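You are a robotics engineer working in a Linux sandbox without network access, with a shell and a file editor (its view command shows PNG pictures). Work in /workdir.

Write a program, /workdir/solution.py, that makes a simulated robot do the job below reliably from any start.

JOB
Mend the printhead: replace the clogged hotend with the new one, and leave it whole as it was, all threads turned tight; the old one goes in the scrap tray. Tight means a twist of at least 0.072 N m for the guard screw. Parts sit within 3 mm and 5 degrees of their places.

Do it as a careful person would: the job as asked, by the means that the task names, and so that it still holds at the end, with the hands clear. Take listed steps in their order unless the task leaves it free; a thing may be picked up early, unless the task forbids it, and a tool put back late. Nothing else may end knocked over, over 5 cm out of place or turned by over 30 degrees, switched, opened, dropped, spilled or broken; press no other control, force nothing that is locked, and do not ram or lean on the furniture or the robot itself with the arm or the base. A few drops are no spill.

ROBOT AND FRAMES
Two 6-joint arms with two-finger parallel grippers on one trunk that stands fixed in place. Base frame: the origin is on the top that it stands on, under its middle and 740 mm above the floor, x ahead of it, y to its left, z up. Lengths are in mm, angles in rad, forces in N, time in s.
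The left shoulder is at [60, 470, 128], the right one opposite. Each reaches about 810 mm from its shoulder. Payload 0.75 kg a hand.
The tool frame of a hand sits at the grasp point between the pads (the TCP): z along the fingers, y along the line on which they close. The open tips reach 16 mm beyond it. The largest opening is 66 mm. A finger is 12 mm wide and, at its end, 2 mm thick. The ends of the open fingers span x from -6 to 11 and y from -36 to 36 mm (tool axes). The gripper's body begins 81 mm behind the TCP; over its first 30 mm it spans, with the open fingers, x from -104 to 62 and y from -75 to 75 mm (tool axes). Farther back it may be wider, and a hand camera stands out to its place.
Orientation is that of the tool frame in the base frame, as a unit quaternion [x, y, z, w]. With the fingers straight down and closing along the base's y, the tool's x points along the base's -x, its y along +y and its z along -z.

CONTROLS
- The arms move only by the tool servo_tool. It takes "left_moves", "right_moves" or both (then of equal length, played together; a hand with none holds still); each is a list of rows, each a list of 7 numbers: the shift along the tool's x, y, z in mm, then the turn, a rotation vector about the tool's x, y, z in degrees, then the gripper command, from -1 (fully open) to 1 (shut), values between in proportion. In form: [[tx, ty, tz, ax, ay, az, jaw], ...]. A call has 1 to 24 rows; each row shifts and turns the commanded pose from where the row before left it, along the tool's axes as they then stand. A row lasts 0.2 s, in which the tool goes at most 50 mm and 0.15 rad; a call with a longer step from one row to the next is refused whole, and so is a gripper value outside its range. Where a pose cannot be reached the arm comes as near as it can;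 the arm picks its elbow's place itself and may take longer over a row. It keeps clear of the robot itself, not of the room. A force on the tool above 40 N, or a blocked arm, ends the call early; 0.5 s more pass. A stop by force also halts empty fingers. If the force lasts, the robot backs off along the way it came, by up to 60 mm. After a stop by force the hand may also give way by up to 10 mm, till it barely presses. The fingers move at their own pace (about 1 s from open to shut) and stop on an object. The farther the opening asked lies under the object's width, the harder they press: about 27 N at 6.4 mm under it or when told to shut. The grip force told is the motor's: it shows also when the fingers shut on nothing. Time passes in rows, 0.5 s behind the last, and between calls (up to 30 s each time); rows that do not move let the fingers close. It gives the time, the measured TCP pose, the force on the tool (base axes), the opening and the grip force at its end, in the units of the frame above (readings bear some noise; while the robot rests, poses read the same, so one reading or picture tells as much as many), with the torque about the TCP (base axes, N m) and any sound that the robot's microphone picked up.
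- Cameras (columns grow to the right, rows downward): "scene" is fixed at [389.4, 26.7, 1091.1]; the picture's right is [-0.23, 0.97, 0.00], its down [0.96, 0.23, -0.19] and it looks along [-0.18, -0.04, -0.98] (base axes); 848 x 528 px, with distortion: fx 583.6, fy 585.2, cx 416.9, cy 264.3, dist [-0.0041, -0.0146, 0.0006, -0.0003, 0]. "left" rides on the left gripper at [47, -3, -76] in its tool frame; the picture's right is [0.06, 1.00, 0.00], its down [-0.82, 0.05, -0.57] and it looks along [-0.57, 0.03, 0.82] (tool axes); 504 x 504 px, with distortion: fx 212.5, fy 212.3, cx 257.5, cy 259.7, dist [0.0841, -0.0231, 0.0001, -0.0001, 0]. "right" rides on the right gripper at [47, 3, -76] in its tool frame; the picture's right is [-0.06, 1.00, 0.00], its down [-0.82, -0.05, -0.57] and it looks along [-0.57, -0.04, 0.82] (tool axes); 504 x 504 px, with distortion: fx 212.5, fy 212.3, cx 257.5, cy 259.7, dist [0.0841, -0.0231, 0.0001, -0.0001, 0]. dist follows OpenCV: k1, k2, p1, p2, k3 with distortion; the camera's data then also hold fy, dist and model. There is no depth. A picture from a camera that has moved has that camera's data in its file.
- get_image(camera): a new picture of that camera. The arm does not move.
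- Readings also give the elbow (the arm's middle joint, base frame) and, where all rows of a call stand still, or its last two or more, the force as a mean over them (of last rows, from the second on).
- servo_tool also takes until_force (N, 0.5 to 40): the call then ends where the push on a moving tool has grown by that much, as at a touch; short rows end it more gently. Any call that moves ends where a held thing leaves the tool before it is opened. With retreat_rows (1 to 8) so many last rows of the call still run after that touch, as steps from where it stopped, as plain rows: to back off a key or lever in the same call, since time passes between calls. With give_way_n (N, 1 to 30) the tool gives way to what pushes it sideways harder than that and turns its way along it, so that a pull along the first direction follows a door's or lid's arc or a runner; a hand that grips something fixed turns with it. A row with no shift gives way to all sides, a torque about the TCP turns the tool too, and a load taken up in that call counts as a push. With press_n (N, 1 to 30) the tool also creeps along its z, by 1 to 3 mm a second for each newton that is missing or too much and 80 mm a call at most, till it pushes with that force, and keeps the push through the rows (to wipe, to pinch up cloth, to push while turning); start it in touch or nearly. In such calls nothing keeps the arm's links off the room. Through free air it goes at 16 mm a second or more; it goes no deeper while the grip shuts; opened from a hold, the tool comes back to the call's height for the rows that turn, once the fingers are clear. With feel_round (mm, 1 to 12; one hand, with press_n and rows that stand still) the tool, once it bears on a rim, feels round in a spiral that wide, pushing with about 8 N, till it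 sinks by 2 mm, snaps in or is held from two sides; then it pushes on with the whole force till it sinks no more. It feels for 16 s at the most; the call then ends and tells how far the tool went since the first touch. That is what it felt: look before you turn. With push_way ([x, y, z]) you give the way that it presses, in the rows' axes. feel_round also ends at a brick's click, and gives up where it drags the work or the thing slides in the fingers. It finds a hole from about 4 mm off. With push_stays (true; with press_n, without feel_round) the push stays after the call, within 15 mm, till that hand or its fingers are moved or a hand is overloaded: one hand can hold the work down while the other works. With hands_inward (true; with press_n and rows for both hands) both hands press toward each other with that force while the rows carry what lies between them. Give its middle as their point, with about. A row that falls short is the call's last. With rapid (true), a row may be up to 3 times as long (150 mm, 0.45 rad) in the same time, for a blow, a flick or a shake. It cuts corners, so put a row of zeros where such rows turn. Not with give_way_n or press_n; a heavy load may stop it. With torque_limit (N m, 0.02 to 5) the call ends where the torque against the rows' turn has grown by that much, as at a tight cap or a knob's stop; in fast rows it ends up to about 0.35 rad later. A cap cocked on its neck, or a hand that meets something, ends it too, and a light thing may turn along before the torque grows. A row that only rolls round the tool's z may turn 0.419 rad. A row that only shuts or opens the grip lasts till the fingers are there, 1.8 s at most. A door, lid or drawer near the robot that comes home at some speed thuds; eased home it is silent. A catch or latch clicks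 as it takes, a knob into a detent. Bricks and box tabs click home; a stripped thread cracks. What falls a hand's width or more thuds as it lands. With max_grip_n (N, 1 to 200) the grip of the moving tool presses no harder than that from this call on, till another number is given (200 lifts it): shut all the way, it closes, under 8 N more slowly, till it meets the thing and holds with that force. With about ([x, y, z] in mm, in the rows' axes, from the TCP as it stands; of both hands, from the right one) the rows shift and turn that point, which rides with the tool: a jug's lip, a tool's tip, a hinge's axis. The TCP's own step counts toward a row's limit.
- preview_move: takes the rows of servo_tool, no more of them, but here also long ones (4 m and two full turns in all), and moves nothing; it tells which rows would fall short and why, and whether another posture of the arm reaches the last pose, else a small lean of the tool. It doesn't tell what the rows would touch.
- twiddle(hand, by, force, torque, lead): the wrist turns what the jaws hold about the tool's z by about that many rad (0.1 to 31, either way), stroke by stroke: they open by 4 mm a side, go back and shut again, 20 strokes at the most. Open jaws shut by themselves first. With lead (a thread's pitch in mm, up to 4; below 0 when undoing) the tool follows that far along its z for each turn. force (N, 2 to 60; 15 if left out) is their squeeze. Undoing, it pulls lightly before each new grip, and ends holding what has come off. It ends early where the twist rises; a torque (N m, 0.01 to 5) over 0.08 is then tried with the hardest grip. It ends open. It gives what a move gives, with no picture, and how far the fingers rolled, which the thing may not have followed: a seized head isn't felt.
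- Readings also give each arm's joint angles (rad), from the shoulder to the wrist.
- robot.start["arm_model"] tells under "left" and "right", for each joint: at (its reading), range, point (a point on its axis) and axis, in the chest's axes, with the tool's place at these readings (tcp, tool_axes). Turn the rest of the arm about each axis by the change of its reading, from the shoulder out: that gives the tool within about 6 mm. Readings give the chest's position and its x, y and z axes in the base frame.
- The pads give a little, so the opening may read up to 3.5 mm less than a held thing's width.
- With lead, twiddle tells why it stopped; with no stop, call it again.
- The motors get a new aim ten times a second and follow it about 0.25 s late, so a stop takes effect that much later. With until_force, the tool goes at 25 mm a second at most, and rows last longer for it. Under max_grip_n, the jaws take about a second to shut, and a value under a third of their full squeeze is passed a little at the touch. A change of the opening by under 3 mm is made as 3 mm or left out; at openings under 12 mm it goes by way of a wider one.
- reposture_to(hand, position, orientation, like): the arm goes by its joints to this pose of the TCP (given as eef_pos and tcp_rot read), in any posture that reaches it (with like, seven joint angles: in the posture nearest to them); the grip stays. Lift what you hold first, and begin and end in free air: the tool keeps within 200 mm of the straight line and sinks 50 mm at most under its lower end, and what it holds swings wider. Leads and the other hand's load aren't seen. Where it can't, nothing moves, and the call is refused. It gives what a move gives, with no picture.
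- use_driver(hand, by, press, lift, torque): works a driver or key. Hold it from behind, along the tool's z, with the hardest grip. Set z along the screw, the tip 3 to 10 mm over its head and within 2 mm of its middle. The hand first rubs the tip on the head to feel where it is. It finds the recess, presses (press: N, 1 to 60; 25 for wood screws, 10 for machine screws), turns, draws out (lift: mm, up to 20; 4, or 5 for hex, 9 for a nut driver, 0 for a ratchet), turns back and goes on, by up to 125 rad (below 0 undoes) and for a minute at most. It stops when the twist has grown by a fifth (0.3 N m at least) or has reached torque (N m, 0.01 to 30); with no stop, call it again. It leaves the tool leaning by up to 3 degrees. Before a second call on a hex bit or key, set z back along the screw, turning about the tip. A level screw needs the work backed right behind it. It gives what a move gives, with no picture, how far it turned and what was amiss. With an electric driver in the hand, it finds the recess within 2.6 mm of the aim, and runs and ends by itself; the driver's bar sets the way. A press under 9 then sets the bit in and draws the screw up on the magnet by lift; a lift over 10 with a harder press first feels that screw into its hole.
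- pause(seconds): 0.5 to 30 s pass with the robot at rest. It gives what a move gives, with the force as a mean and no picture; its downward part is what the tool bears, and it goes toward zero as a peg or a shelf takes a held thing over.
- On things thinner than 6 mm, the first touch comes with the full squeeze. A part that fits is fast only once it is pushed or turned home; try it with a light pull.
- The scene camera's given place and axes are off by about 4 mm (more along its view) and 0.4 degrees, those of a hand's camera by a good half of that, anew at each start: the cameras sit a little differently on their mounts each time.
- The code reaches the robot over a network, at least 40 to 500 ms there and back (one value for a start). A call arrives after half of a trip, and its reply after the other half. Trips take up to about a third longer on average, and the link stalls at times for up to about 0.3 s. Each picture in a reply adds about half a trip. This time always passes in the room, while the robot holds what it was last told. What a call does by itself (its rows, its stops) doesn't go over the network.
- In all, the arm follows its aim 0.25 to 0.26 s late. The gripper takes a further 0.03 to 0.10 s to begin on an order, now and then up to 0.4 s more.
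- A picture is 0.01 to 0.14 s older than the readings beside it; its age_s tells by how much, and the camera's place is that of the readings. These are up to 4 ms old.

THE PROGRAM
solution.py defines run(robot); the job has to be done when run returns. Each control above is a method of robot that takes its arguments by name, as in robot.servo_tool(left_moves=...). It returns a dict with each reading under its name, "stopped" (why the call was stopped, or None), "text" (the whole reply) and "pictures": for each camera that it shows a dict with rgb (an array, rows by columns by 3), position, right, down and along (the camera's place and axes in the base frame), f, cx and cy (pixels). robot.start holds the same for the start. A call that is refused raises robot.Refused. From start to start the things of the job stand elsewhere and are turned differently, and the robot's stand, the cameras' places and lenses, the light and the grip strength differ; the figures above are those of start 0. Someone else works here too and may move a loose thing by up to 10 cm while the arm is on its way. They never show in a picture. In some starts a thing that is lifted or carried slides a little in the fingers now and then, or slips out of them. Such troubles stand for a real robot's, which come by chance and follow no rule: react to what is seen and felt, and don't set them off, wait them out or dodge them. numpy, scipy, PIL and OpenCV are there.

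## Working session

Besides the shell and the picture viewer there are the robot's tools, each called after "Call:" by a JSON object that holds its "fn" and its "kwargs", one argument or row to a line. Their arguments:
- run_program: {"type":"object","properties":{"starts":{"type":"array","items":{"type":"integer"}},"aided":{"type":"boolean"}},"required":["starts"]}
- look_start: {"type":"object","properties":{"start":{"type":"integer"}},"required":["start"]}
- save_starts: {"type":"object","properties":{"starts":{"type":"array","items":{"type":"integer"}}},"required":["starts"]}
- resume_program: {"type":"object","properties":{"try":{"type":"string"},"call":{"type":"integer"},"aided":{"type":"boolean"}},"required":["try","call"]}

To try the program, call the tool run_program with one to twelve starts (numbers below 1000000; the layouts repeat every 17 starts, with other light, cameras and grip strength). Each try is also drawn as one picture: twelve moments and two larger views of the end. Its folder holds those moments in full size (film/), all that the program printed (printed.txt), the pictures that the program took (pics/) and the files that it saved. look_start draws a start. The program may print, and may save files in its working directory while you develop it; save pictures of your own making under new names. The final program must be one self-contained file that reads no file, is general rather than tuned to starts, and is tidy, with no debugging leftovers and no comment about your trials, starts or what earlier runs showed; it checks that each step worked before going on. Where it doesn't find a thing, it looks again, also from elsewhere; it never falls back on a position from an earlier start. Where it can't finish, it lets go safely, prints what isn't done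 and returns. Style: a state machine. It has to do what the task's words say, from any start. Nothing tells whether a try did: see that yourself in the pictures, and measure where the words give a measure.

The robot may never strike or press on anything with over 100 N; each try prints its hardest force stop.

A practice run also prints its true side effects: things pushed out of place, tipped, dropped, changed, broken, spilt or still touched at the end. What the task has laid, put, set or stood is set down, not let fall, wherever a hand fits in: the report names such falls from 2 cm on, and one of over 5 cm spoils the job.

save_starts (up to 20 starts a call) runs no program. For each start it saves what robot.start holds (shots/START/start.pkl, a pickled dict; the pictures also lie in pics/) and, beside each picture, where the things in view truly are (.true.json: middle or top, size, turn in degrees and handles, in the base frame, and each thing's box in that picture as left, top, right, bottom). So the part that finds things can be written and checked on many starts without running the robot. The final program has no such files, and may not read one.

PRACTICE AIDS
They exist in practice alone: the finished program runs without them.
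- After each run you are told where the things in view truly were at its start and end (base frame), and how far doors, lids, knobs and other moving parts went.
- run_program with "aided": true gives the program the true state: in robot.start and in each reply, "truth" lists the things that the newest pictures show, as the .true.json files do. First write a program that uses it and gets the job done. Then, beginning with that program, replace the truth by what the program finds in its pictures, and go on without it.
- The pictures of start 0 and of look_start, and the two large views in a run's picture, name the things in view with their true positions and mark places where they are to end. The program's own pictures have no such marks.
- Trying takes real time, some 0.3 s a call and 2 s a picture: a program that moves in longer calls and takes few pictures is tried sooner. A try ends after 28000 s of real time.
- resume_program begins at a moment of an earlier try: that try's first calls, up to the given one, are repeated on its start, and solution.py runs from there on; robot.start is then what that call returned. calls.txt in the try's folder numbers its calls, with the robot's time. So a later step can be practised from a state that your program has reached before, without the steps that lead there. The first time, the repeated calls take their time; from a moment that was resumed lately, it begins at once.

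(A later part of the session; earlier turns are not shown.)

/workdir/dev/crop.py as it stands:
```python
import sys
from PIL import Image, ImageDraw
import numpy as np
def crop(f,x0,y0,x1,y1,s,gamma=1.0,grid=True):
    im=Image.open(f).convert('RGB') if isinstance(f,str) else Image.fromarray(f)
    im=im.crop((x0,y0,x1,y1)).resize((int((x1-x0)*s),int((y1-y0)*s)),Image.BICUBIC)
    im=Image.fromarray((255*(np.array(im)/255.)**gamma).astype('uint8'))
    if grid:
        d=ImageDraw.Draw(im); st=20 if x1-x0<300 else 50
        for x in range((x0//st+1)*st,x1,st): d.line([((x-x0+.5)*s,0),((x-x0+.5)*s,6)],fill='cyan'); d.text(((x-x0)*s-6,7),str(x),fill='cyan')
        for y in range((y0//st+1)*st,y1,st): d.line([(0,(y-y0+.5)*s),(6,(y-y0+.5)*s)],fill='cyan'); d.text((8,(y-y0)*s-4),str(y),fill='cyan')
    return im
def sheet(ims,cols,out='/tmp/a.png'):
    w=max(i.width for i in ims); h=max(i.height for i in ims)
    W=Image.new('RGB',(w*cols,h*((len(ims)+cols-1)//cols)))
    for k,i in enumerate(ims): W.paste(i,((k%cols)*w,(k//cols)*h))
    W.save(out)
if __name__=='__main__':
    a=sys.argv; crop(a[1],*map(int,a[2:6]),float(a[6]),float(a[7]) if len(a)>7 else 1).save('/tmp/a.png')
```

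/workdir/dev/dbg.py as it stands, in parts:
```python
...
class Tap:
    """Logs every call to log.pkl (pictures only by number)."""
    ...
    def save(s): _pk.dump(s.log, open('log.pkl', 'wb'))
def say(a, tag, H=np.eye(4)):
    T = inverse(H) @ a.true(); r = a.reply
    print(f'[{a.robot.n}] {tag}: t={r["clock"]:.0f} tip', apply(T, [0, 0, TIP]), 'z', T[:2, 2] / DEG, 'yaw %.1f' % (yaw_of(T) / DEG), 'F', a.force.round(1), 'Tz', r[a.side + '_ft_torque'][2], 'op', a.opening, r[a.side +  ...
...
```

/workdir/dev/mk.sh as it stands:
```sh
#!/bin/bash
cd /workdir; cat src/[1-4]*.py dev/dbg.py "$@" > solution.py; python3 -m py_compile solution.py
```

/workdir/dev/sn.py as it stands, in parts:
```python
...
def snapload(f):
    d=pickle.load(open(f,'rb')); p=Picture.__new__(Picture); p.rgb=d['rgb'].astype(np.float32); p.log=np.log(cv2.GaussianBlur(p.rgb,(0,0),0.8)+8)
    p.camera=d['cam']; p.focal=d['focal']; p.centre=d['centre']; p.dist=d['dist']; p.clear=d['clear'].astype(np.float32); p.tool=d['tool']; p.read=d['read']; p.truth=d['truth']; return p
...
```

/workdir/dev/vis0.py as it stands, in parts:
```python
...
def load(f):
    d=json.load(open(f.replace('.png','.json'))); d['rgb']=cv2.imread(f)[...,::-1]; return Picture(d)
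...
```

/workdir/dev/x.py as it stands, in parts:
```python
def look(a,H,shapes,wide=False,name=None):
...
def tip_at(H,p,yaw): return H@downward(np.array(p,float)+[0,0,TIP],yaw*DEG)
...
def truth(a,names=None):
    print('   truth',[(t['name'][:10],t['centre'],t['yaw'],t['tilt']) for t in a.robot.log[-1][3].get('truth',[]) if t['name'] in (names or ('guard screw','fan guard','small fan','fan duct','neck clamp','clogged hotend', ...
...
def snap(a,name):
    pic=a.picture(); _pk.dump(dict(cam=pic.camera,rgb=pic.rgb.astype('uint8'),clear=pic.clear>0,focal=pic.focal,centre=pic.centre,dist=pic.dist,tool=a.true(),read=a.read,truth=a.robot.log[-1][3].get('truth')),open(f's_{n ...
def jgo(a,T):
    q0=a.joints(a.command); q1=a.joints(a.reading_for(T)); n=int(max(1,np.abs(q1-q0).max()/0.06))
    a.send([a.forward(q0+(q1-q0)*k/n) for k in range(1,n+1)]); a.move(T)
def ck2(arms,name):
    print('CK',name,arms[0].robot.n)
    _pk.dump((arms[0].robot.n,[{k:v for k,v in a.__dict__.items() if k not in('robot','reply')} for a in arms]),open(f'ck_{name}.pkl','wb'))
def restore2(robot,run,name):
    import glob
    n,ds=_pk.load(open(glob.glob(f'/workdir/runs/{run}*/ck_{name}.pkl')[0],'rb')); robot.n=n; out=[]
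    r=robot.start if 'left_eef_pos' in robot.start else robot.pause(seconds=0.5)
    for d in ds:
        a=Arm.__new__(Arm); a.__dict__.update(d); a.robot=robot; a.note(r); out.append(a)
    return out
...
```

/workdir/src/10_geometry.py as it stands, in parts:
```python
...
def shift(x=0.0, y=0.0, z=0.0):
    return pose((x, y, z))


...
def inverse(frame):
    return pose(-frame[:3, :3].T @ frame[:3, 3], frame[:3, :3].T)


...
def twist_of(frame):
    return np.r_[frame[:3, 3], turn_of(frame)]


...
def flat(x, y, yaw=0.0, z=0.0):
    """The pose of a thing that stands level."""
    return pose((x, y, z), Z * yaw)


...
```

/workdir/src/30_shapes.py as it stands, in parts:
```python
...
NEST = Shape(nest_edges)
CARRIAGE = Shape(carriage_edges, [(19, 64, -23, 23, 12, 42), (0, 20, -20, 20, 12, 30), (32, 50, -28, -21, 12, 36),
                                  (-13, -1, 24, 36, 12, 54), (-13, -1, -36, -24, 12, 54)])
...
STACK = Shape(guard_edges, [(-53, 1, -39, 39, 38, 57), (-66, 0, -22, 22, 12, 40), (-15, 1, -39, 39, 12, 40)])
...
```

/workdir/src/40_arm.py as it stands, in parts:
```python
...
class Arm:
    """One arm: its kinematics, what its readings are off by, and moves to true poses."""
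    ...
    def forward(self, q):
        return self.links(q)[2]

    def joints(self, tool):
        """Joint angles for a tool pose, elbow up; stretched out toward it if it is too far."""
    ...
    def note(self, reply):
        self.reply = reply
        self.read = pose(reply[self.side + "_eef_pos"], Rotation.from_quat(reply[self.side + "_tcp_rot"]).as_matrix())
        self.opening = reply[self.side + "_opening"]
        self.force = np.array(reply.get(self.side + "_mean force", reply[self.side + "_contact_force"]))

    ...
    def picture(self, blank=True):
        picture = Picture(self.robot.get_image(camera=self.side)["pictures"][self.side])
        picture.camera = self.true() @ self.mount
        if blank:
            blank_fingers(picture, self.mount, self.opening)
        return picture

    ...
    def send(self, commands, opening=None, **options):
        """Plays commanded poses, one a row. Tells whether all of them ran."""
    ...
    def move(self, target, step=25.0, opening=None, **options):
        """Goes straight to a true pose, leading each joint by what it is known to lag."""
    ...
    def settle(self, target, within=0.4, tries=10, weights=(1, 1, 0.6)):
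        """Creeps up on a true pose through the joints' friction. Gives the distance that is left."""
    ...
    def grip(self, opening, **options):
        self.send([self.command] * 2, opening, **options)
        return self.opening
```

Call:
{"fn": "resume_program", "kwargs": {
  "try": "019_start2",
  "call": 187,
  "aided": true
}}

```text
start 2: the program ran to its end; ended at 343 s after 102 calls; force stops 0; side effects: ph drivers power is still touched; picture: runs/020_start2/film.png
truly, at the start (base frame, mm): new hotend middle [41.0, -123.0, 11.0], turned -133.0 degrees; neck clamp middle [181.0, 70.0, 35.0], turned -90.0 degrees; fan duct middle [162.0, 70.0, 29.0], turned -90.0 degrees; small fan middle [159.0, 70.0, 49.0], turned -90.0 degrees; fan guard middle [162.0, 70.0, 53.0], turned -90.0 degrees; guard screw middle [181.0, 40.0, 54.0], turned -90.0 degrees; clogged hotend middle [156.0, 70.0, 23.0], turned -90.0 degrees; scrap tray top [68.0, -275.0, 4.0], turned -90.0 degrees; electric cross screwdriver middle [247.0, -191.0, 159.0], turned -111.0 degrees; cross screwdriver middle [276.0, -113.0, 101.0], turned -111.0 degrees; way bar (green end pushed in: it drives in; red: o middle [252.0, -193.0, 108.0], slid to -5.0 (shut -5.0, open 5.0); leaflet middle [482.0, 96.0, 133.0], turned -84.0 degrees; tool block middle [261.0, -151.0, 35.0], turned -111.0 degrees; printhead carriage middle [188.0, 70.0, 30.0], turned -90.0 degrees; scrap tray middle [68.0, -275.0, 13.0], turned -90.0 degrees
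truly, at the end (base frame, mm): new hotend middle [41.0, -123.0, 11.0], turned -133.0 degrees; neck clamp middle [181.0, 70.0, 35.0], turned -90.0 degrees; fan duct middle [162.0, 69.0, 29.0], turned -90.0 degrees; small fan middle [159.0, 69.0, 49.0], turned -90.0 degrees; fan guard middle [162.0, 69.0, 54.0], turned -89.0 degrees; guard screw middle [181.0, 99.0, 58.0], turned 148.0 degrees; guard screw middle [181.0, 40.0, 58.0], turned 91.0 degrees; clogged hotend middle [156.0, 70.0, 23.0], turned -90.0 degrees; scrap tray top [68.0, -275.0, 4.0], turned -90.0 degrees; electric cross screwdriver middle [199.0, -192.0, 283.0], turned -114.0 degrees; way bar (green end pushed in: it drives in; red: o middle [202.0, -198.0, 232.0], slid to -5.0 (shut -5.0, open 5.0); electric cross screwdriver shaft middle [196.0, -199.0, 179.0], turned to 17276.7 degrees (shut 0.0, open 360.0); printhead carriage middle [188.0, 70.0, 30.0], turned -90.0 degrees; cross screwdriver middle [275.0, -114.0, 101.0], turned -111.0 degrees; screw block middle [48.0, 240.0, 7.0], turned -90.0 degrees; tool block middle [260.0, -154.0, 35.0], turned -111.0 degrees
truly, parts that move: way bar (green end pushed in: it drives in; red: o slides from -5 (shut) to 5 (open) mm: -5 at the start, -5 to -5 on the way, -5 at the end; electric cross screwdriver shaft turns from 0 (shut) to 360 (open) degrees: 12789.7 at the start, 12789.7 to 17276.7 on the way, 17276.7 at the end
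[204] stroke: t=232 tip [-8.04 29.19 58.96] z [0.37 0.01] yaw -140.9 F [ 1.  -5.7  0.2] Tz -0.17 op 7.8 32.7  
     1.19 7.8 [([181.0, 100.0, 56.0], 56.0, 0)]
[1.26 0.2  1.83 0.01 1.08 1.98]
[218] stroke: t=249 tip [-7.1  30.1  60.16] z [-0.12  0.33] yaw -140.4 F [-3.4  6.1 -0.2] Tz -0.17 op 7.3 33.3  
     0.97 7.3 [([181.0, 100.0, 56.0], -83.0, 0)]
[223] stroke: t=258 tip [-7.19 30.03 59.15] z [-0.04  0.11] yaw -140.0 F [ 0.9 -3.5  3.4] Tz -0.16 op 7.8 33.0  
     0.48 7.8 [([181.0, 100.0, 56.0], 137.0, 0)]
[237] stroke: t=274 tip [-6.02 30.86 60.58] z [-0.2   0.55] yaw -140.3 F [ 0.7  0.7 -1.2] Tz -0.15 op 7.8 32.8  
     1.45 7.8 [([181.0, 100.0, 57.0], -6.0, 0)]
[251] stroke: t=290 tip [-7.01 30.06 60.48] z [-0.19  0.55] yaw -140.3 F [-1.5  7.5 -0.7] Tz -0.14 op 7.8 33.0  
     0.32 7.8 [([181.0, 100.0, 58.0], -150.0, 0)]
[263] stroke: t=304 tip [-7.28 29.84 60.55] z [-0.03  0.11] yaw -140.2 F [ 1.9 -4.5  0.5] Tz -0.09 op 7.8 32.8  
     0.48 7.8 [([181.0, 100.0, 58.0], 70.0, 0)]
[268] stroke: t=313 tip [-6.67 29.91 61.14] z [0.   0.01] yaw -140.4 F [ 0.9 -0.3 -0.5] Tz -0.1 op 7.8 33.4  
     0.3 7.8 [([181.0, 99.0, 59.0], -72.0, 0)]
[282] stroke: t=329 tip [-6.7  30.14 61.77] z [-0.15  0.44] yaw -140.5 F [-0.4  4.5 -1.1] Tz -0.16 op 7.8 33.0  
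     0.59 7.8 [([181.0, 99.0, 59.0], 148.0, 1)]
CK undone 283
[289] look [-0.46 -0.11  0.17 -0.08  0.18 -0.05] +- [0.21 0.16 0.19 0.11 0.12 0.07] [80 16 49] [96 16 58]
   truth [('new hotend', [41.0, -123.0, 11.0], -133.0, 0), ('neck clamp', [181.0, 70.0, 35.0], -90.0, 0), ('fan duct', [162.0, 69.0, 29.0], -90.0, 0), ('small fan', [159.0, 69.0, 49.0], -90.0, 0), ('fan guard', [162.0, 69.0, 54.0], -89.0, 0), ('guard scre', [181.0, 99.0, 58.0], 148.0, 0), ('guard scre', [181.0, 40.0, 58.0], 91.0, 0), ('clogged ho', [156.0, 70.0, 23.0], -90.0, 0), ('printhead ', [188.0, 70.0, 30.0], -90.0, 0)]
CK free 289
```

```bash
cd /workdir && cat > dev/e13.py <<'E'
def run(robot):
    robot=Tap(robot); H=flat(188,70); S=[NEST,CARRIAGE,STACK]
    try:
        a,b=restore2(robot,'020','free'); a.picture()
        T=tip_at(H,(-26,0,62),90)@shift(-3,0,0); a.move(T); print(a.settle(T,.6,5))
        T=tip_at(H,(-26,0,43),90)@shift(-3,0,0); a.move(T,6); print(a.settle(T,.6,5)); snap(a,'pre'); say(a,'at',H)
        a.grip(0); say(a,'grip',H); snap(a,'grip'); truth(a); ck2([a,b],'grip')
        for z in (4,10,18,30,60):
            a.move(shift(0,0,z)@T,4); say(a,'lift',H)
            if z in (10,30): truth(a)
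        snap(a,'up'); truth(a)
        P=flat(0,0,0); 
        a.move(shift(0,160,60)@T); snap(a,'side'); a.move(shift(0,160,0)@T,10); a.move(shift(0,160,-11)@T,3); say(a,'down',H); truth(a)
        a.grip(66); a.move(shift(0,160,60)@T); snap(a,'put'); truth(a)
        for k,(p,yaw) in enumerate((((-26,0,70),180),((-26,0,70),90),((-20,0,70),0))):
            jgo(a,tip_at(H,p,yaw)); look(a,H,S[:2]); snap(a,f'v{k}')
        truth(a); ck2([a,b],'open')
    finally: robot.save()
E
dev/mk.sh dev/x.py dev/e13.py
```

```text
(no output)
```

Call:
{"fn": "resume_program", "kwargs": {
  "try": "020_start2",
  "call": 289,
  "aided": true
}}

```text
start 2: the program ran to its end; ended at 392 s after 38 calls; force stops 0; side effects: ph carriage was pushed out of place; ph drivers power is still touched; picture: runs/021_start2/film.png
truly, at the start (base frame, mm): new hotend middle [41.0, -123.0, 11.0], turned -133.0 degrees; neck clamp middle [181.0, 70.0, 35.0], turned -90.0 degrees; fan duct middle [162.0, 70.0, 29.0], turned -90.0 degrees; small fan middle [159.0, 70.0, 49.0], turned -90.0 degrees; fan guard middle [162.0, 70.0, 53.0], turned -90.0 degrees; guard screw middle [181.0, 40.0, 54.0], turned -90.0 degrees; clogged hotend middle [156.0, 70.0, 23.0], turned -90.0 degrees; scrap tray top [68.0, -275.0, 4.0], turned -90.0 degrees; electric cross screwdriver middle [247.0, -191.0, 159.0], turned -111.0 degrees; cross screwdriver middle [276.0, -113.0, 101.0], turned -111.0 degrees; way bar (green end pushed in: it drives in; red: o middle [252.0, -193.0, 108.0], slid to -5.0 (shut -5.0, open 5.0); leaflet middle [482.0, 96.0, 133.0], turned -84.0 degrees; tool block middle [261.0, -151.0, 35.0], turned -111.0 degrees; printhead carriage middle [188.0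, 70.0, 30.0], turned -90.0 degrees; scrap tray middle [68.0, -275.0, 13.0], turned -90.0 degrees
truly, at the end (base frame, mm): new hotend middle [41.0, -123.0, 11.0], turned -133.0 degrees; neck clamp middle [182.0, 228.0, 29.0], turned -90.0 degrees; fan duct middle [164.0, 228.0, 23.0], turned -90.0 degrees; small fan middle [161.0, 227.0, 43.0], turned -90.0 degrees; fan guard middle [164.0, 227.0, 48.0], turned -90.0 degrees; guard screw middle [182.0, 258.0, 52.0], turned 148.0 degrees; guard screw middle [183.0, 198.0, 52.0], turned 91.0 degrees; clogged hotend middle [158.0, 228.0, 17.0], turned -90.0 degrees; scrap tray top [68.0, -275.0, 4.0], turned -90.0 degrees; electric cross screwdriver middle [199.0, -192.0, 283.0], turned -114.0 degrees; way bar (green end pushed in: it drives in; red: o middle [202.0, -198.0, 232.0], slid to -5.0 (shut -5.0, open 5.0); electric cross screwdriver shaft middle [196.0, -199.0, 179.0], turned to 17276.7 degrees (shut 0.0, open 360.0); printhead carriage middle [189.0, 228.0, 24.0], turned -90.0 degrees; cross screwdriver middle [275.0, -114.0, 101.0], turned -111.0 degrees; screw block middle [48.0, 240.0, 7.0], turned -90.0 degrees; tool block middle [260.0, -154.0, 35.0], turned -111.0 degrees
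truly, parts that move: way bar (green end pushed in: it drives in; red: o slides from -5 (shut) to 5 (open) mm: -5 at the start, -5 to -5 on the way, -5 at the end; electric cross screwdriver shaft turns from 0 (shut) to 360 (open) degrees: 17276.7 at the start, 17276.7 to 17276.7 on the way, 17276.7 at the end
.0], -90.0, 1), ('guard scre', [181.0, 101.0, 82.0], 148.0, 1), ('guard scre', [181.0, 41.0, 81.0], 91.0, 1), ('clogged ho', [155.0, 72.0, 47.0], -90.0, 1), ('printhead ', [187.0, 72.0, 53.0], -90.0, 1)]
[304] lift: t=359 tip [-27.01  -1.42  99.71] z [-0.28  0.66] yaw 89.8 F [  1.   -1.3 -11.9] Tz -0.07 op 51.0 32.5  
   truth [('new hotend', [41.0, -123.0, 11.0], -133.0, 0), ('neck clamp', [180.0, 71.0, 91.0], -90.0, 1), ('fan duct', [161.0, 72.0, 86.0], -90.0, 1), ('small fan', [158.0, 71.0, 106.0], -90.0, 1), ('fan guard', [161.0, 71.0, 111.0], -90.0, 1), ('guard scre', [181.0, 100.0, 115.0], 148.0, 1), ('guard scre', [181.0, 41.0, 114.0], 91.0, 1), ('clogged ho', [155.0, 71.0, 80.0], -90.0, 1), ('printhead ', [187.0, 71.0, 86.0], -90.0, 1)]
[309] down: t=365 tip [-24.45 154.91  36.63] z [ 0.08 -0.38] yaw 89.9 F [ 0.5  1.5 12. ] Tz -0.05 op 51.0 32.8  
   truth [('new hotend', [41.0, -123.0, 11.0], -133.0, 0), ('neck clamp', [182.0, 228.0, 29.0], -90.0, 0), ('fan duct', [164.0, 227.0, 23.0], -90.0, 0), ('small fan', [161.0, 227.0, 43.0], -90.0, 0), ('fan guard', [164.0, 227.0, 48.0], -90.0, 0), ('guard scre', [182.0, 258.0, 52.0], 148.0, 0), ('guard scre', [183.0, 198.0, 52.0], 91.0, 0), ('clogged ho', [158.0, 228.0, 17.0], -90.0, 0), ('printhead ', [189.0, 228.0, 24.0], -90.0, 0)]
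   truth [('new hotend', [41.0, -123.0, 11.0], -133.0, 0), ('neck clamp', [182.0, 228.0, 29.0], -90.0, 0), ('fan duct', [164.0, 228.0, 23.0], -90.0, 0), ('small fan', [161.0, 227.0, 43.0], -90.0, 0), ('fan guard', [164.0, 227.0, 48.0], -90.0, 0), ('guard scre', [182.0, 258.0, 52.0], 148.0, 0), ('guard scre', [183.0, 198.0, 52.0], 91.0, 0), ('clogged ho', [158.0, 228.0, 17.0], -90.0, 0), ('printhead ', [189.0, 228.0, 24.0], -90.0, 0)]
[316] look [ 0.06 -0.48  0.31 -0.13 -0.06 -0.12] +- [0.23 0.36 0.2  0.22 0.16 0.07] [102   0] [113  16]
[321] look [-0.43 -0.24  0.18 -0.08 -0.02  0.05] +- [0.3  0.37 0.18 0.2  0.2  0.06] [93  0] [110  13]
[326] look [-0.23  0.26  0.13  0.13 -0.07 -0.08] +- [0.53 0.34 0.22 0.22 0.21 0.09] [76  0] [81 16]
   truth [('new hotend', [41.0, -123.0, 11.0], -133.0, 0), ('neck clamp', [182.0, 228.0, 29.0], -90.0, 0), ('fan duct', [164.0, 228.0, 23.0], -90.0, 0), ('small fan', [161.0, 227.0, 43.0], -90.0, 0), ('fan guard', [164.0, 227.0, 48.0], -90.0, 0), ('guard scre', [182.0, 258.0, 52.0], 148.0, 0), ('guard scre', [183.0, 198.0, 52.0], 91.0, 0), ('clogged ho', [158.0, 228.0, 17.0], -90.0, 0), ('printhead ', [189.0, 228.0, 24.0], -90.0, 0)]
CK open 327
```

```bash
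cd /workdir && head -12 runs/021_start2/printed.txt | cut -c1-520; python3 - <<'E'
exec(open('/workdir/dev/sn.py').read())
ims=[]
for n in ('pre','up','put','v0'):
    p=snapload(f'runs/021_start2/s_{n}.pkl')
    ims.append(crop(p.rgb.astype('uint8'),70,60,450,440,2,.7))
sheet(ims,2)
E
```

```text
0.42919772011426993
0.5569022930074852
[297] at: t=349 tip [-26.38  -3.41  43.  ] z [-0.12  0.06] yaw 90.1 F [ 0.  -4.1  2.1] Tz 0.07 op 66.0 0.0  
[298] grip: t=351 tip [-26.35  -3.29  42.91] z [-0.04  0.14] yaw 90.1 F [ 0.7 -4.2  1.6] Tz 0.03 op 51.0 33.5  
   truth [('new hotend', [41.0, -123.0, 11.0], -133.0, 0), ('neck clamp', [181.0, 70.0, 35.0], -90.0, 0), ('fan duct', [162.0, 70.0, 29.0], -90.0, 0), ('small fan', [159.0, 69.0, 49.0], -90.0, 0), ('fan guard', [162.0, 69.0, 54.0], -89.0, 0), ('guard scre', [181.0, 99.0, 58.0], 148.0, 0), ('guard scre', [181.0, 40.0, 58.0], 91.0, 0), ('clogged ho', [156.0, 70.0, 23.0], -90.0, 0), ('printhead ', [188.0, 70.0, 30.0], -90.0, 0)]
CK grip 299
[300] lift: t=352 tip [-26.75  -2.12  43.62] z [-0.12  0.38] yaw 90.0 F [-1.   0.9 -7.2] Tz 0.15 op 51.0 32.7  
[301] lift: t=353 tip [-26.76  -2.15  45.43] z [-0.2   0.63] yaw 89.8 F [ -0.6  -0.8 -12.9] Tz 0.12 op 51.0 32.7  
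   truth [('new hotend', [41.0, -123.0, 11.0], -133.0, 0), ('neck clamp', [181.0, 70.0, 37.0], -90.0, 1), ('fan duct', [161.0, 71.0, 32.0], -90.0, 1), ('small fan', [159.0, 70.0, 52.0], -90.0, 1), ('fan guard', [162.0, 70.0, 57.0], -90.0, 1), ('guard scre', [181.0, 100.0, 61.0], 148.0, 1), ('guard scre', [181.0, 40.0, 60.0], 91.0, 1), ('clogged ho', [156.0, 70.0, 25.0], -90.0, 1), ('printhead ', [188.0, 70.0, 32.0], -90.0, 1)]
[302] lift: t=355 tip [-27.26  -0.13  51.28] z [-0.43  1.37] yaw 89.8 F [  0.3  -3.9 -11.7] Tz 0.0 op 51.0 33.1  
[303] lift: t=357 tip [-26.84  -0.84  66.75] z [-0.24  1.06] yaw 89.8 F [  0.   -2.4 -13.4] Tz 0.0 op 51.0 33.2  
   truth [('new hotend', [41.0, -123.0, 11.0], -133.0, 0), ('neck clamp', [180.0, 71.0, 58.0], -90.0, 1), ('fan duct', [161.0, 72.0, 53.0], -90.0, 1), ('small fan', [158.0, 72.0, 73.0], -90.0, 1), ('fan guard', [161.0, 71.0, 78.0], -90.0, 1), ('guard scre', [181.0, 101.0, 82.0], 148.0, 1), ('guard scre', [181.0, 41.0, 81.0], 91.0, 1), ('clogged ho', [155.0, 72.0, 47.0], -90.0, 1), ('printhead ', [187.0, 72.0, 53.0], -90.0, 1)]
```

View /tmp/a.png

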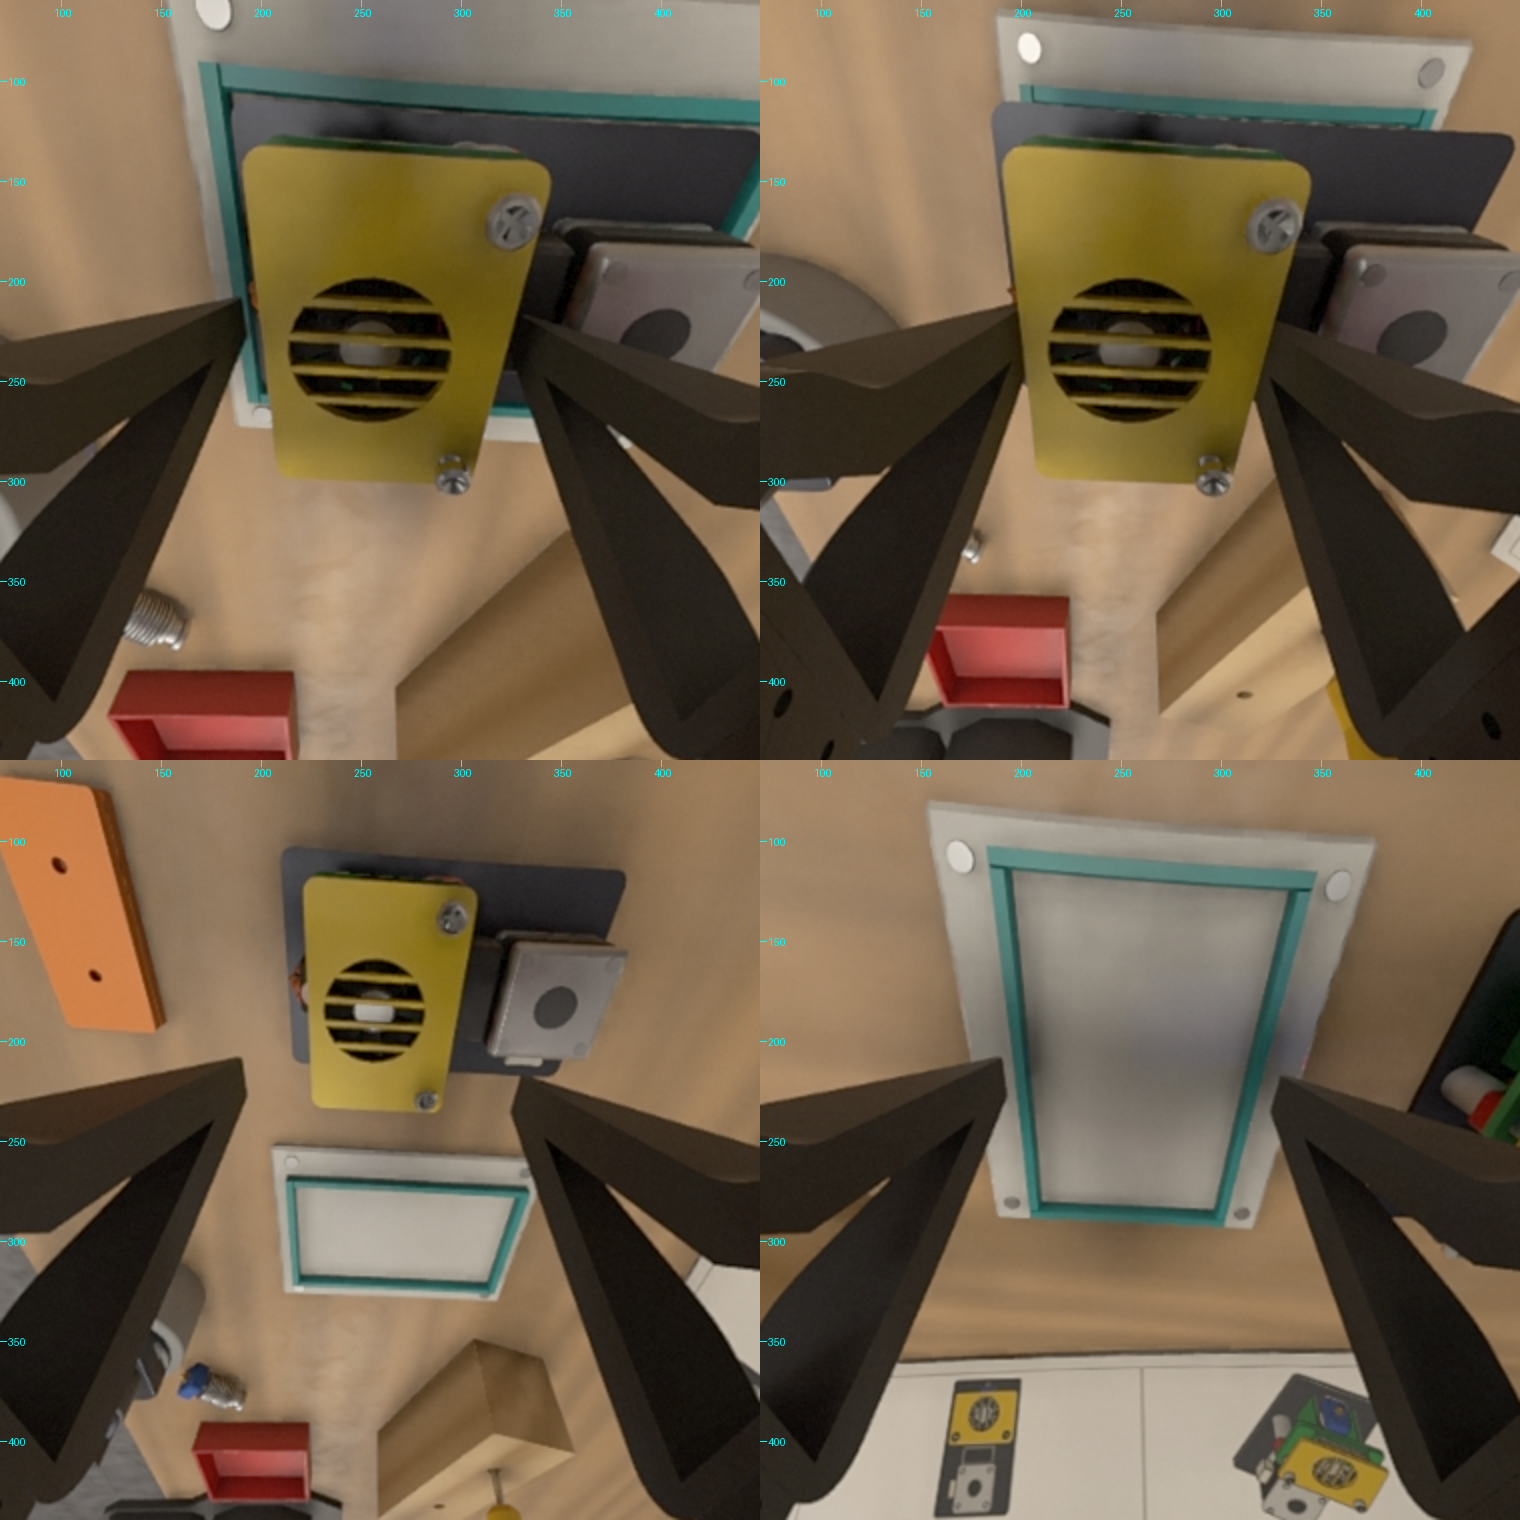

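```bash
cd /workdir && cat > dev/e14.py <<'E'
def run(robot):
    robot=Tap(robot); H=flat(188,70); out=[]
    try:
        a,b=restore2(robot,'020','free')
        q0=a.joints(a.command)
        def to(d,rows=1,tag=''):
            a.send([a.forward(q0+d*1e-3)]*rows); out.append((tag,d,(a.joints(a.read)-q0)*1e3,a.force,a.reply['clock']))
        for lo,hi,st in ((0,24,2),(24,-24,-2),(-24,0,2)):
            for k in range(lo+st,hi+st//2,st): to(np.ones(6)*k,tag='slow')
        for k in range(4): to(np.zeros(6),3,'wait')
        for amp in (16,12,10,8,6,4,2,0):
            to(np.ones(6)*amp,tag='osc'); to(-np.ones(6)*amp,tag='osc')
        for s in (1,-1,1,-1):
            for tgt in (0,1,2,3):
                a.send([a.forward(q0+(tgt+s*k)*1e-3) for k in (-40,-40,-30,-20,-10,-5,0)]); to(np.ones(6)*tgt,tag=f'uni{s}')
        for s in (1,-1):
            for tgt in (0,1,2,3):
                a.send([a.forward(q0+(tgt+s*k)*1e-3) for k in (30,30,-25,-25,20,20,-16,-16,13,13,-10,-10,7,7,-4,-4,0)]); to(np.ones(6)*tgt,tag=f'dith{s}')
    finally: _pk.dump(out,open('out.pkl','wb'))
E
dev/mk.sh dev/x.py dev/e14.py
```

```text
(no output)
```

Call:
{"fn": "resume_program", "kwargs": {
  "try": "020_start2",
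  "call": 289,
  "aided": false
}}

```text
start 2: the program crashed; ended at 444 s after 101 calls; force stops 0; side effects: ph drivers power is still touched; picture: runs/022_start2/film.png
truly, at the start (base frame, mm): new hotend middle [41.0, -123.0, 11.0], turned -133.0 degrees; neck clamp middle [181.0, 70.0, 35.0], turned -90.0 degrees; fan duct middle [162.0, 70.0, 29.0], turned -90.0 degrees; small fan middle [159.0, 70.0, 49.0], turned -90.0 degrees; fan guard middle [162.0, 70.0, 53.0], turned -90.0 degrees; guard screw middle [181.0, 40.0, 54.0], turned -90.0 degrees; clogged hotend middle [156.0, 70.0, 23.0], turned -90.0 degrees; scrap tray top [68.0, -275.0, 4.0], turned -90.0 degrees; electric cross screwdriver middle [247.0, -191.0, 159.0], turned -111.0 degrees; cross screwdriver middle [276.0, -113.0, 101.0], turned -111.0 degrees; way bar (green end pushed in: it drives in; red: o middle [252.0, -193.0, 108.0], slid to -5.0 (shut -5.0, open 5.0); leaflet middle [482.0, 96.0, 133.0], turned -84.0 degrees; tool block middle [261.0, -151.0, 35.0], turned -111.0 degrees; printhead carriage middle [188.0, 70.0, 30.0], turned -90.0 degrees; scrap tray middle [68.0, -275.0, 13.0], turned -90.0 degrees
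truly, at the end (base frame, mm): new hotend middle [41.0, -123.0, 11.0], turned -133.0 degrees; neck clamp middle [181.0, 70.0, 35.0], turned -90.0 degrees; fan duct middle [162.0, 69.0, 29.0], turned -90.0 degrees; small fan middle [159.0, 69.0, 49.0], turned -90.0 degrees; fan guard middle [162.0, 69.0, 54.0], turned -89.0 degrees; guard screw middle [181.0, 99.0, 58.0], turned 148.0 degrees; guard screw middle [181.0, 40.0, 58.0], turned 91.0 degrees; clogged hotend middle [156.0, 70.0, 23.0], turned -90.0 degrees; scrap tray top [68.0, -275.0, 4.0], turned -90.0 degrees; electric cross screwdriver middle [199.0, -192.0, 283.0], turned -114.0 degrees; way bar (green end pushed in: it drives in; red: o middle [202.0, -198.0, 232.0], slid to -5.0 (shut -5.0, open 5.0); printhead carriage middle [188.0, 70.0, 30.0], turned -90.0 degrees; electric cross screwdriver shaft middle [196.0, -199.0, 179.0], turned to 17276.7 degrees (shut 0.0, open 360.0); cross screwdriver middle [275.0, -114.0, 101.0], turned -111.0 degrees; screw block middle [48.0, 240.0, 7.0], turned -90.0 degrees; tool block middle [260.0, -154.0, 35.0], turned -111.0 degrees
truly, parts that move: way bar (green end pushed in: it drives in; red: o slides from -5 (shut) to 5 (open) mm: -5 at the start, -5 to -5 on the way, -5 at the end; electric cross screwdriver shaft turns from 0 (shut) to 360 (open) degrees: 17276.7 at the start, 17276.7 to 17276.7 on the way, 17276.7 at the end
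Traceback (most recent call last):
  File "solution.py", line 720, in run
    a.send([a.forward(q0+(tgt+s*k)*1e-3) for k in (30,30,-25,-25,20,20,-16,-16,13,13,-10,-10,7,7,-4,-4,0)]); to(np.ones(6)*tgt,tag=f'dith{s}')
    ~~~~~~^^^^^^^^^^^^^^^^^^^^^^^^^^^^^^^^^^^^^^^^^^^^^^^^^^^^^^^^^^^^^^^^^^^^^^^^^^^^^^^^^^^^^^^^^^^^^^^^^
  File "solution.py", line 674, in _send2
    r=_send(s,*a,**k)
  File "solution.py", line 537, in send
    self.note(self.robot.servo_tool(**{self.side + "_moves": rows}, **options))
              ~~~~~~~~~~~~~~~~~~~~~^^^^^^^^^^^^^^^^^^^^^^^^^^^^^^^^^^^^^^^^^^^
  File "solution.py", line 599, in g
    r = f(**kw); s.n += 1
Refused: row 3 steps farther than a row can; nothing moved
```

```bash
cd /workdir && python3 - <<'E'
import pickle,numpy as np
np.set_printoptions(suppress=True,linewidth=200,precision=1)
for t,d,q,F,c in pickle.load(open('runs/022_start2/out.pkl','rb')): print(t,int(d[0]),q,F)
E
```

```text
slow 2 [ 0.2 -5.9 17.9 -7.7 -2.4  2.6] [-1.4  9.6 -2.8]
slow 4 [ 1.2 -5.5 17.1 -8.1 -6.4  3.8] [0.5 2.3 1.8]
slow 6 [ 4.2 -3.1 17.8 -6.6 -3.4  6.3] [-0.1  3.9  1.2]
slow 8 [ 5.   2.4 14.1 -1.   3.3  8. ] [-0.3  3.6  0.8]
slow 10 [ 7.9  3.4 16.8 -1.6  2.3  8.2] [-0.2  4.   1.2]
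slow 12 [10.3  4.3 15.9 -0.5  4.   7.5] [0.9 1.2 2.5]
slow 14 [10.5  7.4 16.6  6.3 10.4  9.6] [0.3 1.6 3.1]
slow 16 [14.8  6.5 20.   3.5  7.1 13.5] [1.2 0.  2.9]
slow 18 [16.4 10.9 22.9  5.6 10.4 11.4] [0.4 2.5 1.1]
slow 20 [17.6 11.3 22.7 10.4  9.6 15.1] [ 1.3 -1.6  4.3]
slow 22 [20.  13.1 25.7 10.4 12.  19. ] [ 0.6 -2.   3.6]
slow 24 [22.3 17.7 25.9 11.  18.6 25.4] [-0.2  2.8  1.9]
slow 22 [22.5 17.6 26.9 11.1 17.8 28.3] [-0.9  0.9  1.2]
slow 20 [22.1 16.8 27.9 11.7 14.8 27.7] [0.  1.  1.1]
slow 18 [22.  17.1 27.8 12.3 11.8 27.2] [-1.3  5.5  0. ]
slow 16 [21.6 18.5 25.8 13.3 14.2 19.5] [-1.4  4.5 -1.8]
slow 14 [17.6 16.6 27.9  5.6  6.8 15.2] [-2.2  1.6 -2.3]
slow 12 [18.  17.9 25.5  2.7  7.3 16.7] [-1.2  1.6 -2.6]
slow 10 [15.9 17.3 25.9  1.   1.4 17.9] [ 0.3 -1.4 -1.9]
slow 8 [12.1 17.3 20.1  3.3  3.4 12. ] [-2.3  2.5 -4. ]
slow 6 [ 9.3 16.6 20.7  2.8 -0.9 10.7] [-1.2  0.1 -3.4]
slow 4 [ 9.5 17.  17.5 -6.   0.1 14.1] [-0.2  0.3 -4.7]
slow 2 [ 9.6 16.4 14.  -7.6 -2.  14.8] [ 0.4 -3.2 -3.6]
slow 0 [ 5.8 12.3 14.7 -6.3 -4.1 10.5] [-0.2 -1.5 -4.7]
slow -2 [  4.    9.1  13.1  -6.5 -10.8   0.3] [ 0.3 -4.7 -3.3]
slow -4 [  3.    7.5  12.1 -13.5 -11.2  -1.1] [-0.3  1.8 -4.5]
slow -6 [  0.3   8.9   1.7 -13.2  -9.3  -3.9] [ 0.6 -6.2 -2.5]
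slow -8 [ -3.    6.7   2.1 -13.6 -12.   -4.2] [ 1.3 -4.6 -2.9]
slow -10 [ -3.6   3.5   2.4 -19.8 -14.8  -5.5] [ 0.4 -4.4 -2.9]
slow -12 [ -6.7   2.7   2.7 -20.8 -16.2  -8.2] [-1.3 -0.3 -5.4]
slow -14 [ -9.4  -0.2   1.9 -20.4 -19.6  -8.3] [-0.5 -2.2 -4.6]
slow -16 [ -9.6  -1.6  -2.9 -27.7 -20.9  -8.7] [-0.5 -1.3 -3.9]
slow -18 [-11.9  -2.8  -3.6 -26.9 -21.8  -9.9] [-0.6  0.  -5.3]
slow -20 [-15.   -5.8  -4.7 -28.6 -28.3 -12.4] [-0.9 -0.5 -4.8]
slow -22 [-18.4  -7.9 -10.5 -28.  -27.6 -16.1] [ 0.3 -4.9 -2.5]
slow -24 [-18.9 -10.2 -10.  -34.1 -31.6 -15.9] [ 1.1 -4.1 -4. ]
slow -22 [-19.2 -11.7  -8.6 -34.1 -31.6 -16.2] [ 1.8 -5.5 -3.4]
slow -20 [-19.3 -11.4  -9.7 -27.9 -25.  -17.1] [ 0.5 -1.4 -2. ]
slow -18 [-19.2 -10.9 -10.8 -27.9 -24.4 -16.9] [ 0.7 -0.3 -2. ]
slow -16 [-18.5 -11.4 -10.3 -27.2 -27.1 -16.5] [ 3.9 -7.   1.8]
slow -14 [-16.5 -10.5 -10.2 -28.  -25.2 -15.6] [ 2.1 -6.5  1.5]
slow -12 [-15.9 -12.6  -5.8 -19.7 -18.3 -15. ] [ 0.8 -0.7  0.8]
slow -10 [-13.5 -12.   -3.9 -19.8 -20.8 -13.9] [ 2.1 -4.8  2.2]
slow -8 [-10.7 -11.6  -3.6 -19.6 -17.  -12.6] [ 1.3 -2.   2.5]
slow -6 [ -8.4 -11.8  -1.2 -13.9 -17.9 -10.8] [ 0.5 -2.7  2.1]
slow -4 [ -5.9 -11.2   1.2 -12.5 -14.8 -10.3] [ 1.9 -1.9  3. ]
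slow -2 [ -2.7  -9.2   6.4 -13.4  -7.6   1.8] [0.5 3.8 1.5]
slow 0 [  1.1  -7.7   7.1 -14.1  -7.    3. ] [0.7 2.1 1.6]
wait 0 [  1.5  -8.4   8.3 -14.2  -7.7   3.4] [0.4 2.  1.6]
wait 0 [  0.4  -7.8   8.3 -11.2  -7.5   1.3] [0.2 2.  1.5]
wait 0 [  0.3  -8.    8.9 -11.2  -7.9   1.2] [0.5 2.3 1.4]
wait 0 [  0.6  -8.    9.2 -11.2  -8.3   1.5] [0.3 2.  1.7]
osc 16 [12.6  7.9 19.   3.4  6.9  5.5] [ 0.5 -0.7  2.9]
osc -16 [ -9.6  -4.7   6.5 -21.8 -25.8 -10.8] [ 0.4 -1.  -4.9]
osc 12 [11.5  3.  14.2 -1.   2.5  8.8] [1.  0.1 2.9]
osc -12 [ -5.9   0.2   9.  -17.3 -22.   -0.2] [-0.7 -2.  -3.4]
osc 10 [ 7.5 -0.6 16.3 -0.7 -3.1  1.9] [0.8 0.  2.7]
osc -10 [ -3.3  -1.4   7.6 -16.9 -14.6  -0.5] [-1.9  2.8 -2.7]
osc 8 [ 3.   1.  10.1 -1.1 -2.9  0.5] [ 0.9 -1.1  2.3]
osc -8 [ -0.6   1.3  10.7 -15.5 -14.2   1.6] [-1.3  2.9 -4. ]
osc 6 [ 4.7  1.5  9.7 -7.7 -1.5 -1.3] [ 1.4 -1.8  3. ]
osc -6 [  1.5   0.3  11.1 -15.4 -13.6  -2. ] [-0.7  1.4 -2.5]
osc 4 [ 0.6  0.9  9.6 -8.5 -9.7  3.3] [ 0.6 -2.8  1.2]
osc -4 [  0.5   1.7   8.5  -7.8 -12.1   3. ] [-0.3 -1.2 -0.8]
osc 2 [  0.1   0.9  11.   -6.7 -12.2   2.1] [ 1.5 -5.6  1.4]
osc -2 [ 1.3  1.1 11.  -9.2 -8.6  4.2] [-0.4  0.8 -0.9]
osc 0 [  0.4   0.9  10.3  -6.7 -11.4   2.4] [ 1.5 -3.   0.4]
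osc 0 [  0.4   0.9  10.3  -6.7 -11.4   2.4] [ 0.6 -2.4  0.5]
uni1 0 [ -2.4  -6.6   2.3 -13.8 -10.6  -0.7] [ 1.  -0.8  2.8]
uni1 1 [ -1.6  -6.9   4.5 -12.2  -6.3  -6. ] [ 1.3 -0.3  3.3]
uni1 2 [-0.7 -3.9  1.8 -8.2 -4.3 -0.8] [ 0.8 -0.4  2.8]
uni1 3 [  1.8  -5.9   8.5 -11.9  -7.    3. ] [ 0.9 -0.7  3.6]
uni-1 0 [ 6.3 13.2 13.7 -9.2 -4.6 12. ] [-0.9  0.3 -4.6]
uni-1 1 [ 5.2 13.9 15.2 -4.1 -2.8  6.3] [-0.1 -1.7 -4. ]
uni-1 2 [ 5.2 14.9 16.7 -4.1 -5.1  3.4] [-1.   0.6 -4.3]
uni-1 3 [ 7.7 15.4 21.3 -3.5 -5.9  8.5] [-0.8 -0.3 -5.1]
uni1 0 [ -3.5  -7.7   2.5 -12.6  -8.   -2.1] [0.7 1.2 2.4]
uni1 1 [-2.2 -4.8  3.6 -9.3 -6.8 -1.9] [0.5 0.7 2.6]
uni1 2 [ -0.9  -8.    9.3 -10.4 -11.1  -0.3] [ 0.7 -0.6  2.7]
uni1 3 [-1.2 -4.2  6.5 -7.8 -4.2 -1.5] [ 1.1 -0.7  3. ]
uni-1 0 [  2.3  12.4  20.   -4.5 -10.4   4.8] [-0.7 -0.5 -4.9]
uni-1 1 [  4.3  10.8  19.4  -5.6 -10.    5.9] [-0.4 -1.9 -4.3]
uni-1 2 [ 6.8 12.6 18.3 -5.2 -6.2  8.2] [-0.5  0.1 -5. ]
uni-1 3 [ 5.9 14.8 18.5 -2.9 -5.3  9.3] [-0.5 -2.4 -4.5]
```

```bash
cd /workdir && cat > /tmp/k.py <<'E'
exec(open('/workdir/dev/sn.py').read())
class R: start=pickle.load(open('/workdir/shots/2/start.pkl','rb'))
a=Arm(R,'left')
L=pickle.load(open('runs/020_start2/log.pkl','rb'))
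d=[];e=[]
for n,k,kw,r in L:
    if 'left_eef_pos' in r:
        a.note(r); q=np.delete(r['left_joint angles'],2); d.append((q-a.joints(a.read))*1e3); e.append(twist_of(inverse(a.forward(q))@a.read)*[1,1,1,1e3,1e3,1e3])
        if 205<=n<=218: print(n,q,d[-1],r['left_eef_pos'],r['left_tcp_rot'])
print(np.mean(d,0),np.std(d,0)); print(np.mean(e,0),np.std(e,0))
# the idle arm
print(np.array([r['right_eef_pos']+r['right_tcp_rot']+r['right_joint angles'] for n,k,kw,r in L if 'left_eef_pos' in r])[:6].tolist())
E
python3 /tmp/k.py
```

```text
205 [1.26 0.21 1.83 0.01 1.08 1.98] [ 0.58  2.5  -3.92  1.97  1.43 -0.64] [176.3, 95.0, 75.7] [-0.355, 0.935, -0.012, -0.006]
206 [ 1.26  0.21  1.83  0.01  1.09 -1.84] [ 0.9   2.14 -2.16 -1.7  -1.55  0.36] [176.7, 96.2, 76.0] [1.0, 0.021, -0.002, 0.01]
207 [ 1.26  0.21  1.83  0.01  1.09 -1.85] [ 0.59  1.33 -1.34 -1.17  0.48 -1.19] [176.8, 95.8, 75.0] [1.0, 0.015, -0.002, 0.009]
208 [ 1.26  0.21  1.82  0.02  1.09 -1.85] [ 1.49  1.38 -3.16 -3.13  1.69  2.25] [176.3, 95.3, 75.1] [1.0, 0.017, -0.006, 0.011]
209 [ 1.26  0.21  1.82  0.02  1.09 -1.85] [-0.02  1.46 -2.29 -1.09  0.75  0.67] [176.6, 95.0, 75.9] [1.0, 0.018, -0.006, 0.011]
210 [ 1.26  0.21  1.82  0.02  1.09 -1.85] [ 0.35  0.18 -0.12 -0.28 -1.73  0.7 ] [177.3, 93.8, 76.0] [1.0, 0.018, -0.005, 0.013]
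211 [ 1.26  0.21  1.82  0.02  1.09 -1.85] [ 0.06 -0.23  0.65  0.36 -2.02  0.13] [177.9, 94.5, 75.5] [1.0, 0.019, -0.005, 0.012]
212 [ 1.26  0.21  1.83  0.02  1.09 -1.85] [-0.24  1.96 -1.58 -0.46  1.63  0.2 ] [177.1, 96.1, 75.2] [1.0, 0.019, -0.006, 0.01]
213 [ 1.26  0.21  1.83  0.02  1.09 -1.85] [ 0.52  1.71 -1.21 -1.95 -0.01  1.61] [177.0, 96.5, 75.2] [1.0, 0.019, -0.007, 0.009]
214 [ 1.26  0.21  1.83  0.02  1.09 -1.85] [ 0.01  0.94 -0.11 -0.46 -0.83  0.45] [177.3, 95.8, 75.2] [1.0, 0.019, -0.006, 0.01]
215 [ 1.26  0.21  1.83  0.02  1.09 -1.85] [ 0.01  2.01 -1.29 -0.46  1.27  0.44] [177.2, 96.1, 75.3] [1.0, 0.019, -0.006, 0.01]
216 [ 1.26  0.21  1.82  0.02  1.09 -1.85] [ 0.77  0.98 -1.42 -1.94 -1.09  1.84] [177.2, 96.2, 75.4] [1.0, 0.019, -0.007, 0.009]
217 [ 1.26  0.21  1.82  0.02  1.09 -1.85] [ 0.55  2.36 -2.32 -2.61  0.35  0.93] [177.4, 96.2, 75.7] [1.0, 0.02, -0.007, 0.01]
218 [1.26 0.21 1.82 0.02 1.1  1.97] [ 0.15  1.4  -1.36 -0.54 -0.87 -0.37] [177.2, 96.2, 76.5] [-0.353, 0.936, -0.006, -0.009]
[ 0.32  1.67 -1.45 -0.81 -0.22  0.21] [0.63 0.79 0.98 1.25 1.2  1.23]
[-0.18 -0.23 -0.27 -0.25 -0.94 -0.47] [0.25 0.4  0.29 1.13 0.93 1.07]
[[197.9, -186.3, 276.9, -0.497, 0.789, 0.198, 0.302, 1.1, -0.595, 0.0, 2.117, 0.037, 0.883, -0.038], [197.9, -186.4, 276.9, -0.497, 0.789, 0.198, 0.302, 1.1, -0.595, 0.0, 2.117, 0.037, 0.883, -0.038], [197.9, -186.4, 276.9, -0.498, 0.789, 0.198, 0.302, 1.1, -0.595, 0.0, 2.117, 0.037, 0.883, -0.038], [197.9, -186.5, 276.8, -0.498, 0.789, 0.198, 0.302, 1.1, -0.595, 0.0, 2.117, 0.037, 0.883, -0.038], [197.9, -186.5, 276.8, -0.498, 0.789, 0.198, 0.302, 1.1, -0.595, 0.0, 2.117, 0.037, 0.883, -0.038], [197.9, -186.6, 276.8, -0.498, 0.789, 0.198, 0.302, 1.1, -0.595, 0.0, 2.117, 0.038, 0.883, -0.038]]
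```

```bash
cd /workdir && cat > dev/e14.py <<'E'
def run(robot):
    robot=Tap(robot); H=flat(188,70); out=[]
    try:
        a,b=restore2(robot,'020','free')
        q0=a.joints(a.command)
        def to(d,rows=1,tag=''):
            a.send([a.forward(q0+d*1e-3)]*rows); out.append((tag,d,(a.joints(a.read)-q0)*1e3,(np.delete(a.reply['left_joint angles'],2)-q0)*1e3,a.force,a.reply['clock']))
        for lo,hi,st in ((0,24,2),(24,-16,-2)):
            for k in range(lo+st,hi+st//2,st): to(np.ones(6)*k,tag='slow')
        for s in (1,-1):
            for tgt in (0,1,2,3):
                a.send([a.forward(q0+(tgt+s*k)*1e-3) for k in (-20,-40,-40,-30,-20,-10,-5,0)]); to(np.ones(6)*tgt,tag=f'uni{s}')
        for s in (1,-1):
            for tgt in (0,1,2,3):
                a.send([a.forward(q0+(tgt+s*k)*1e-3) for k in (20,20,-18,-18,16,16,-14,-14,12,12,-10,-10,7,7,-4,-4,2,0)]); to(np.ones(6)*tgt,tag=f'dith{s}')
    finally: _pk.dump(out,open('out.pkl','wb'))
E
dev/mk.sh dev/x.py dev/e14.py
```

```text
(no output)
```

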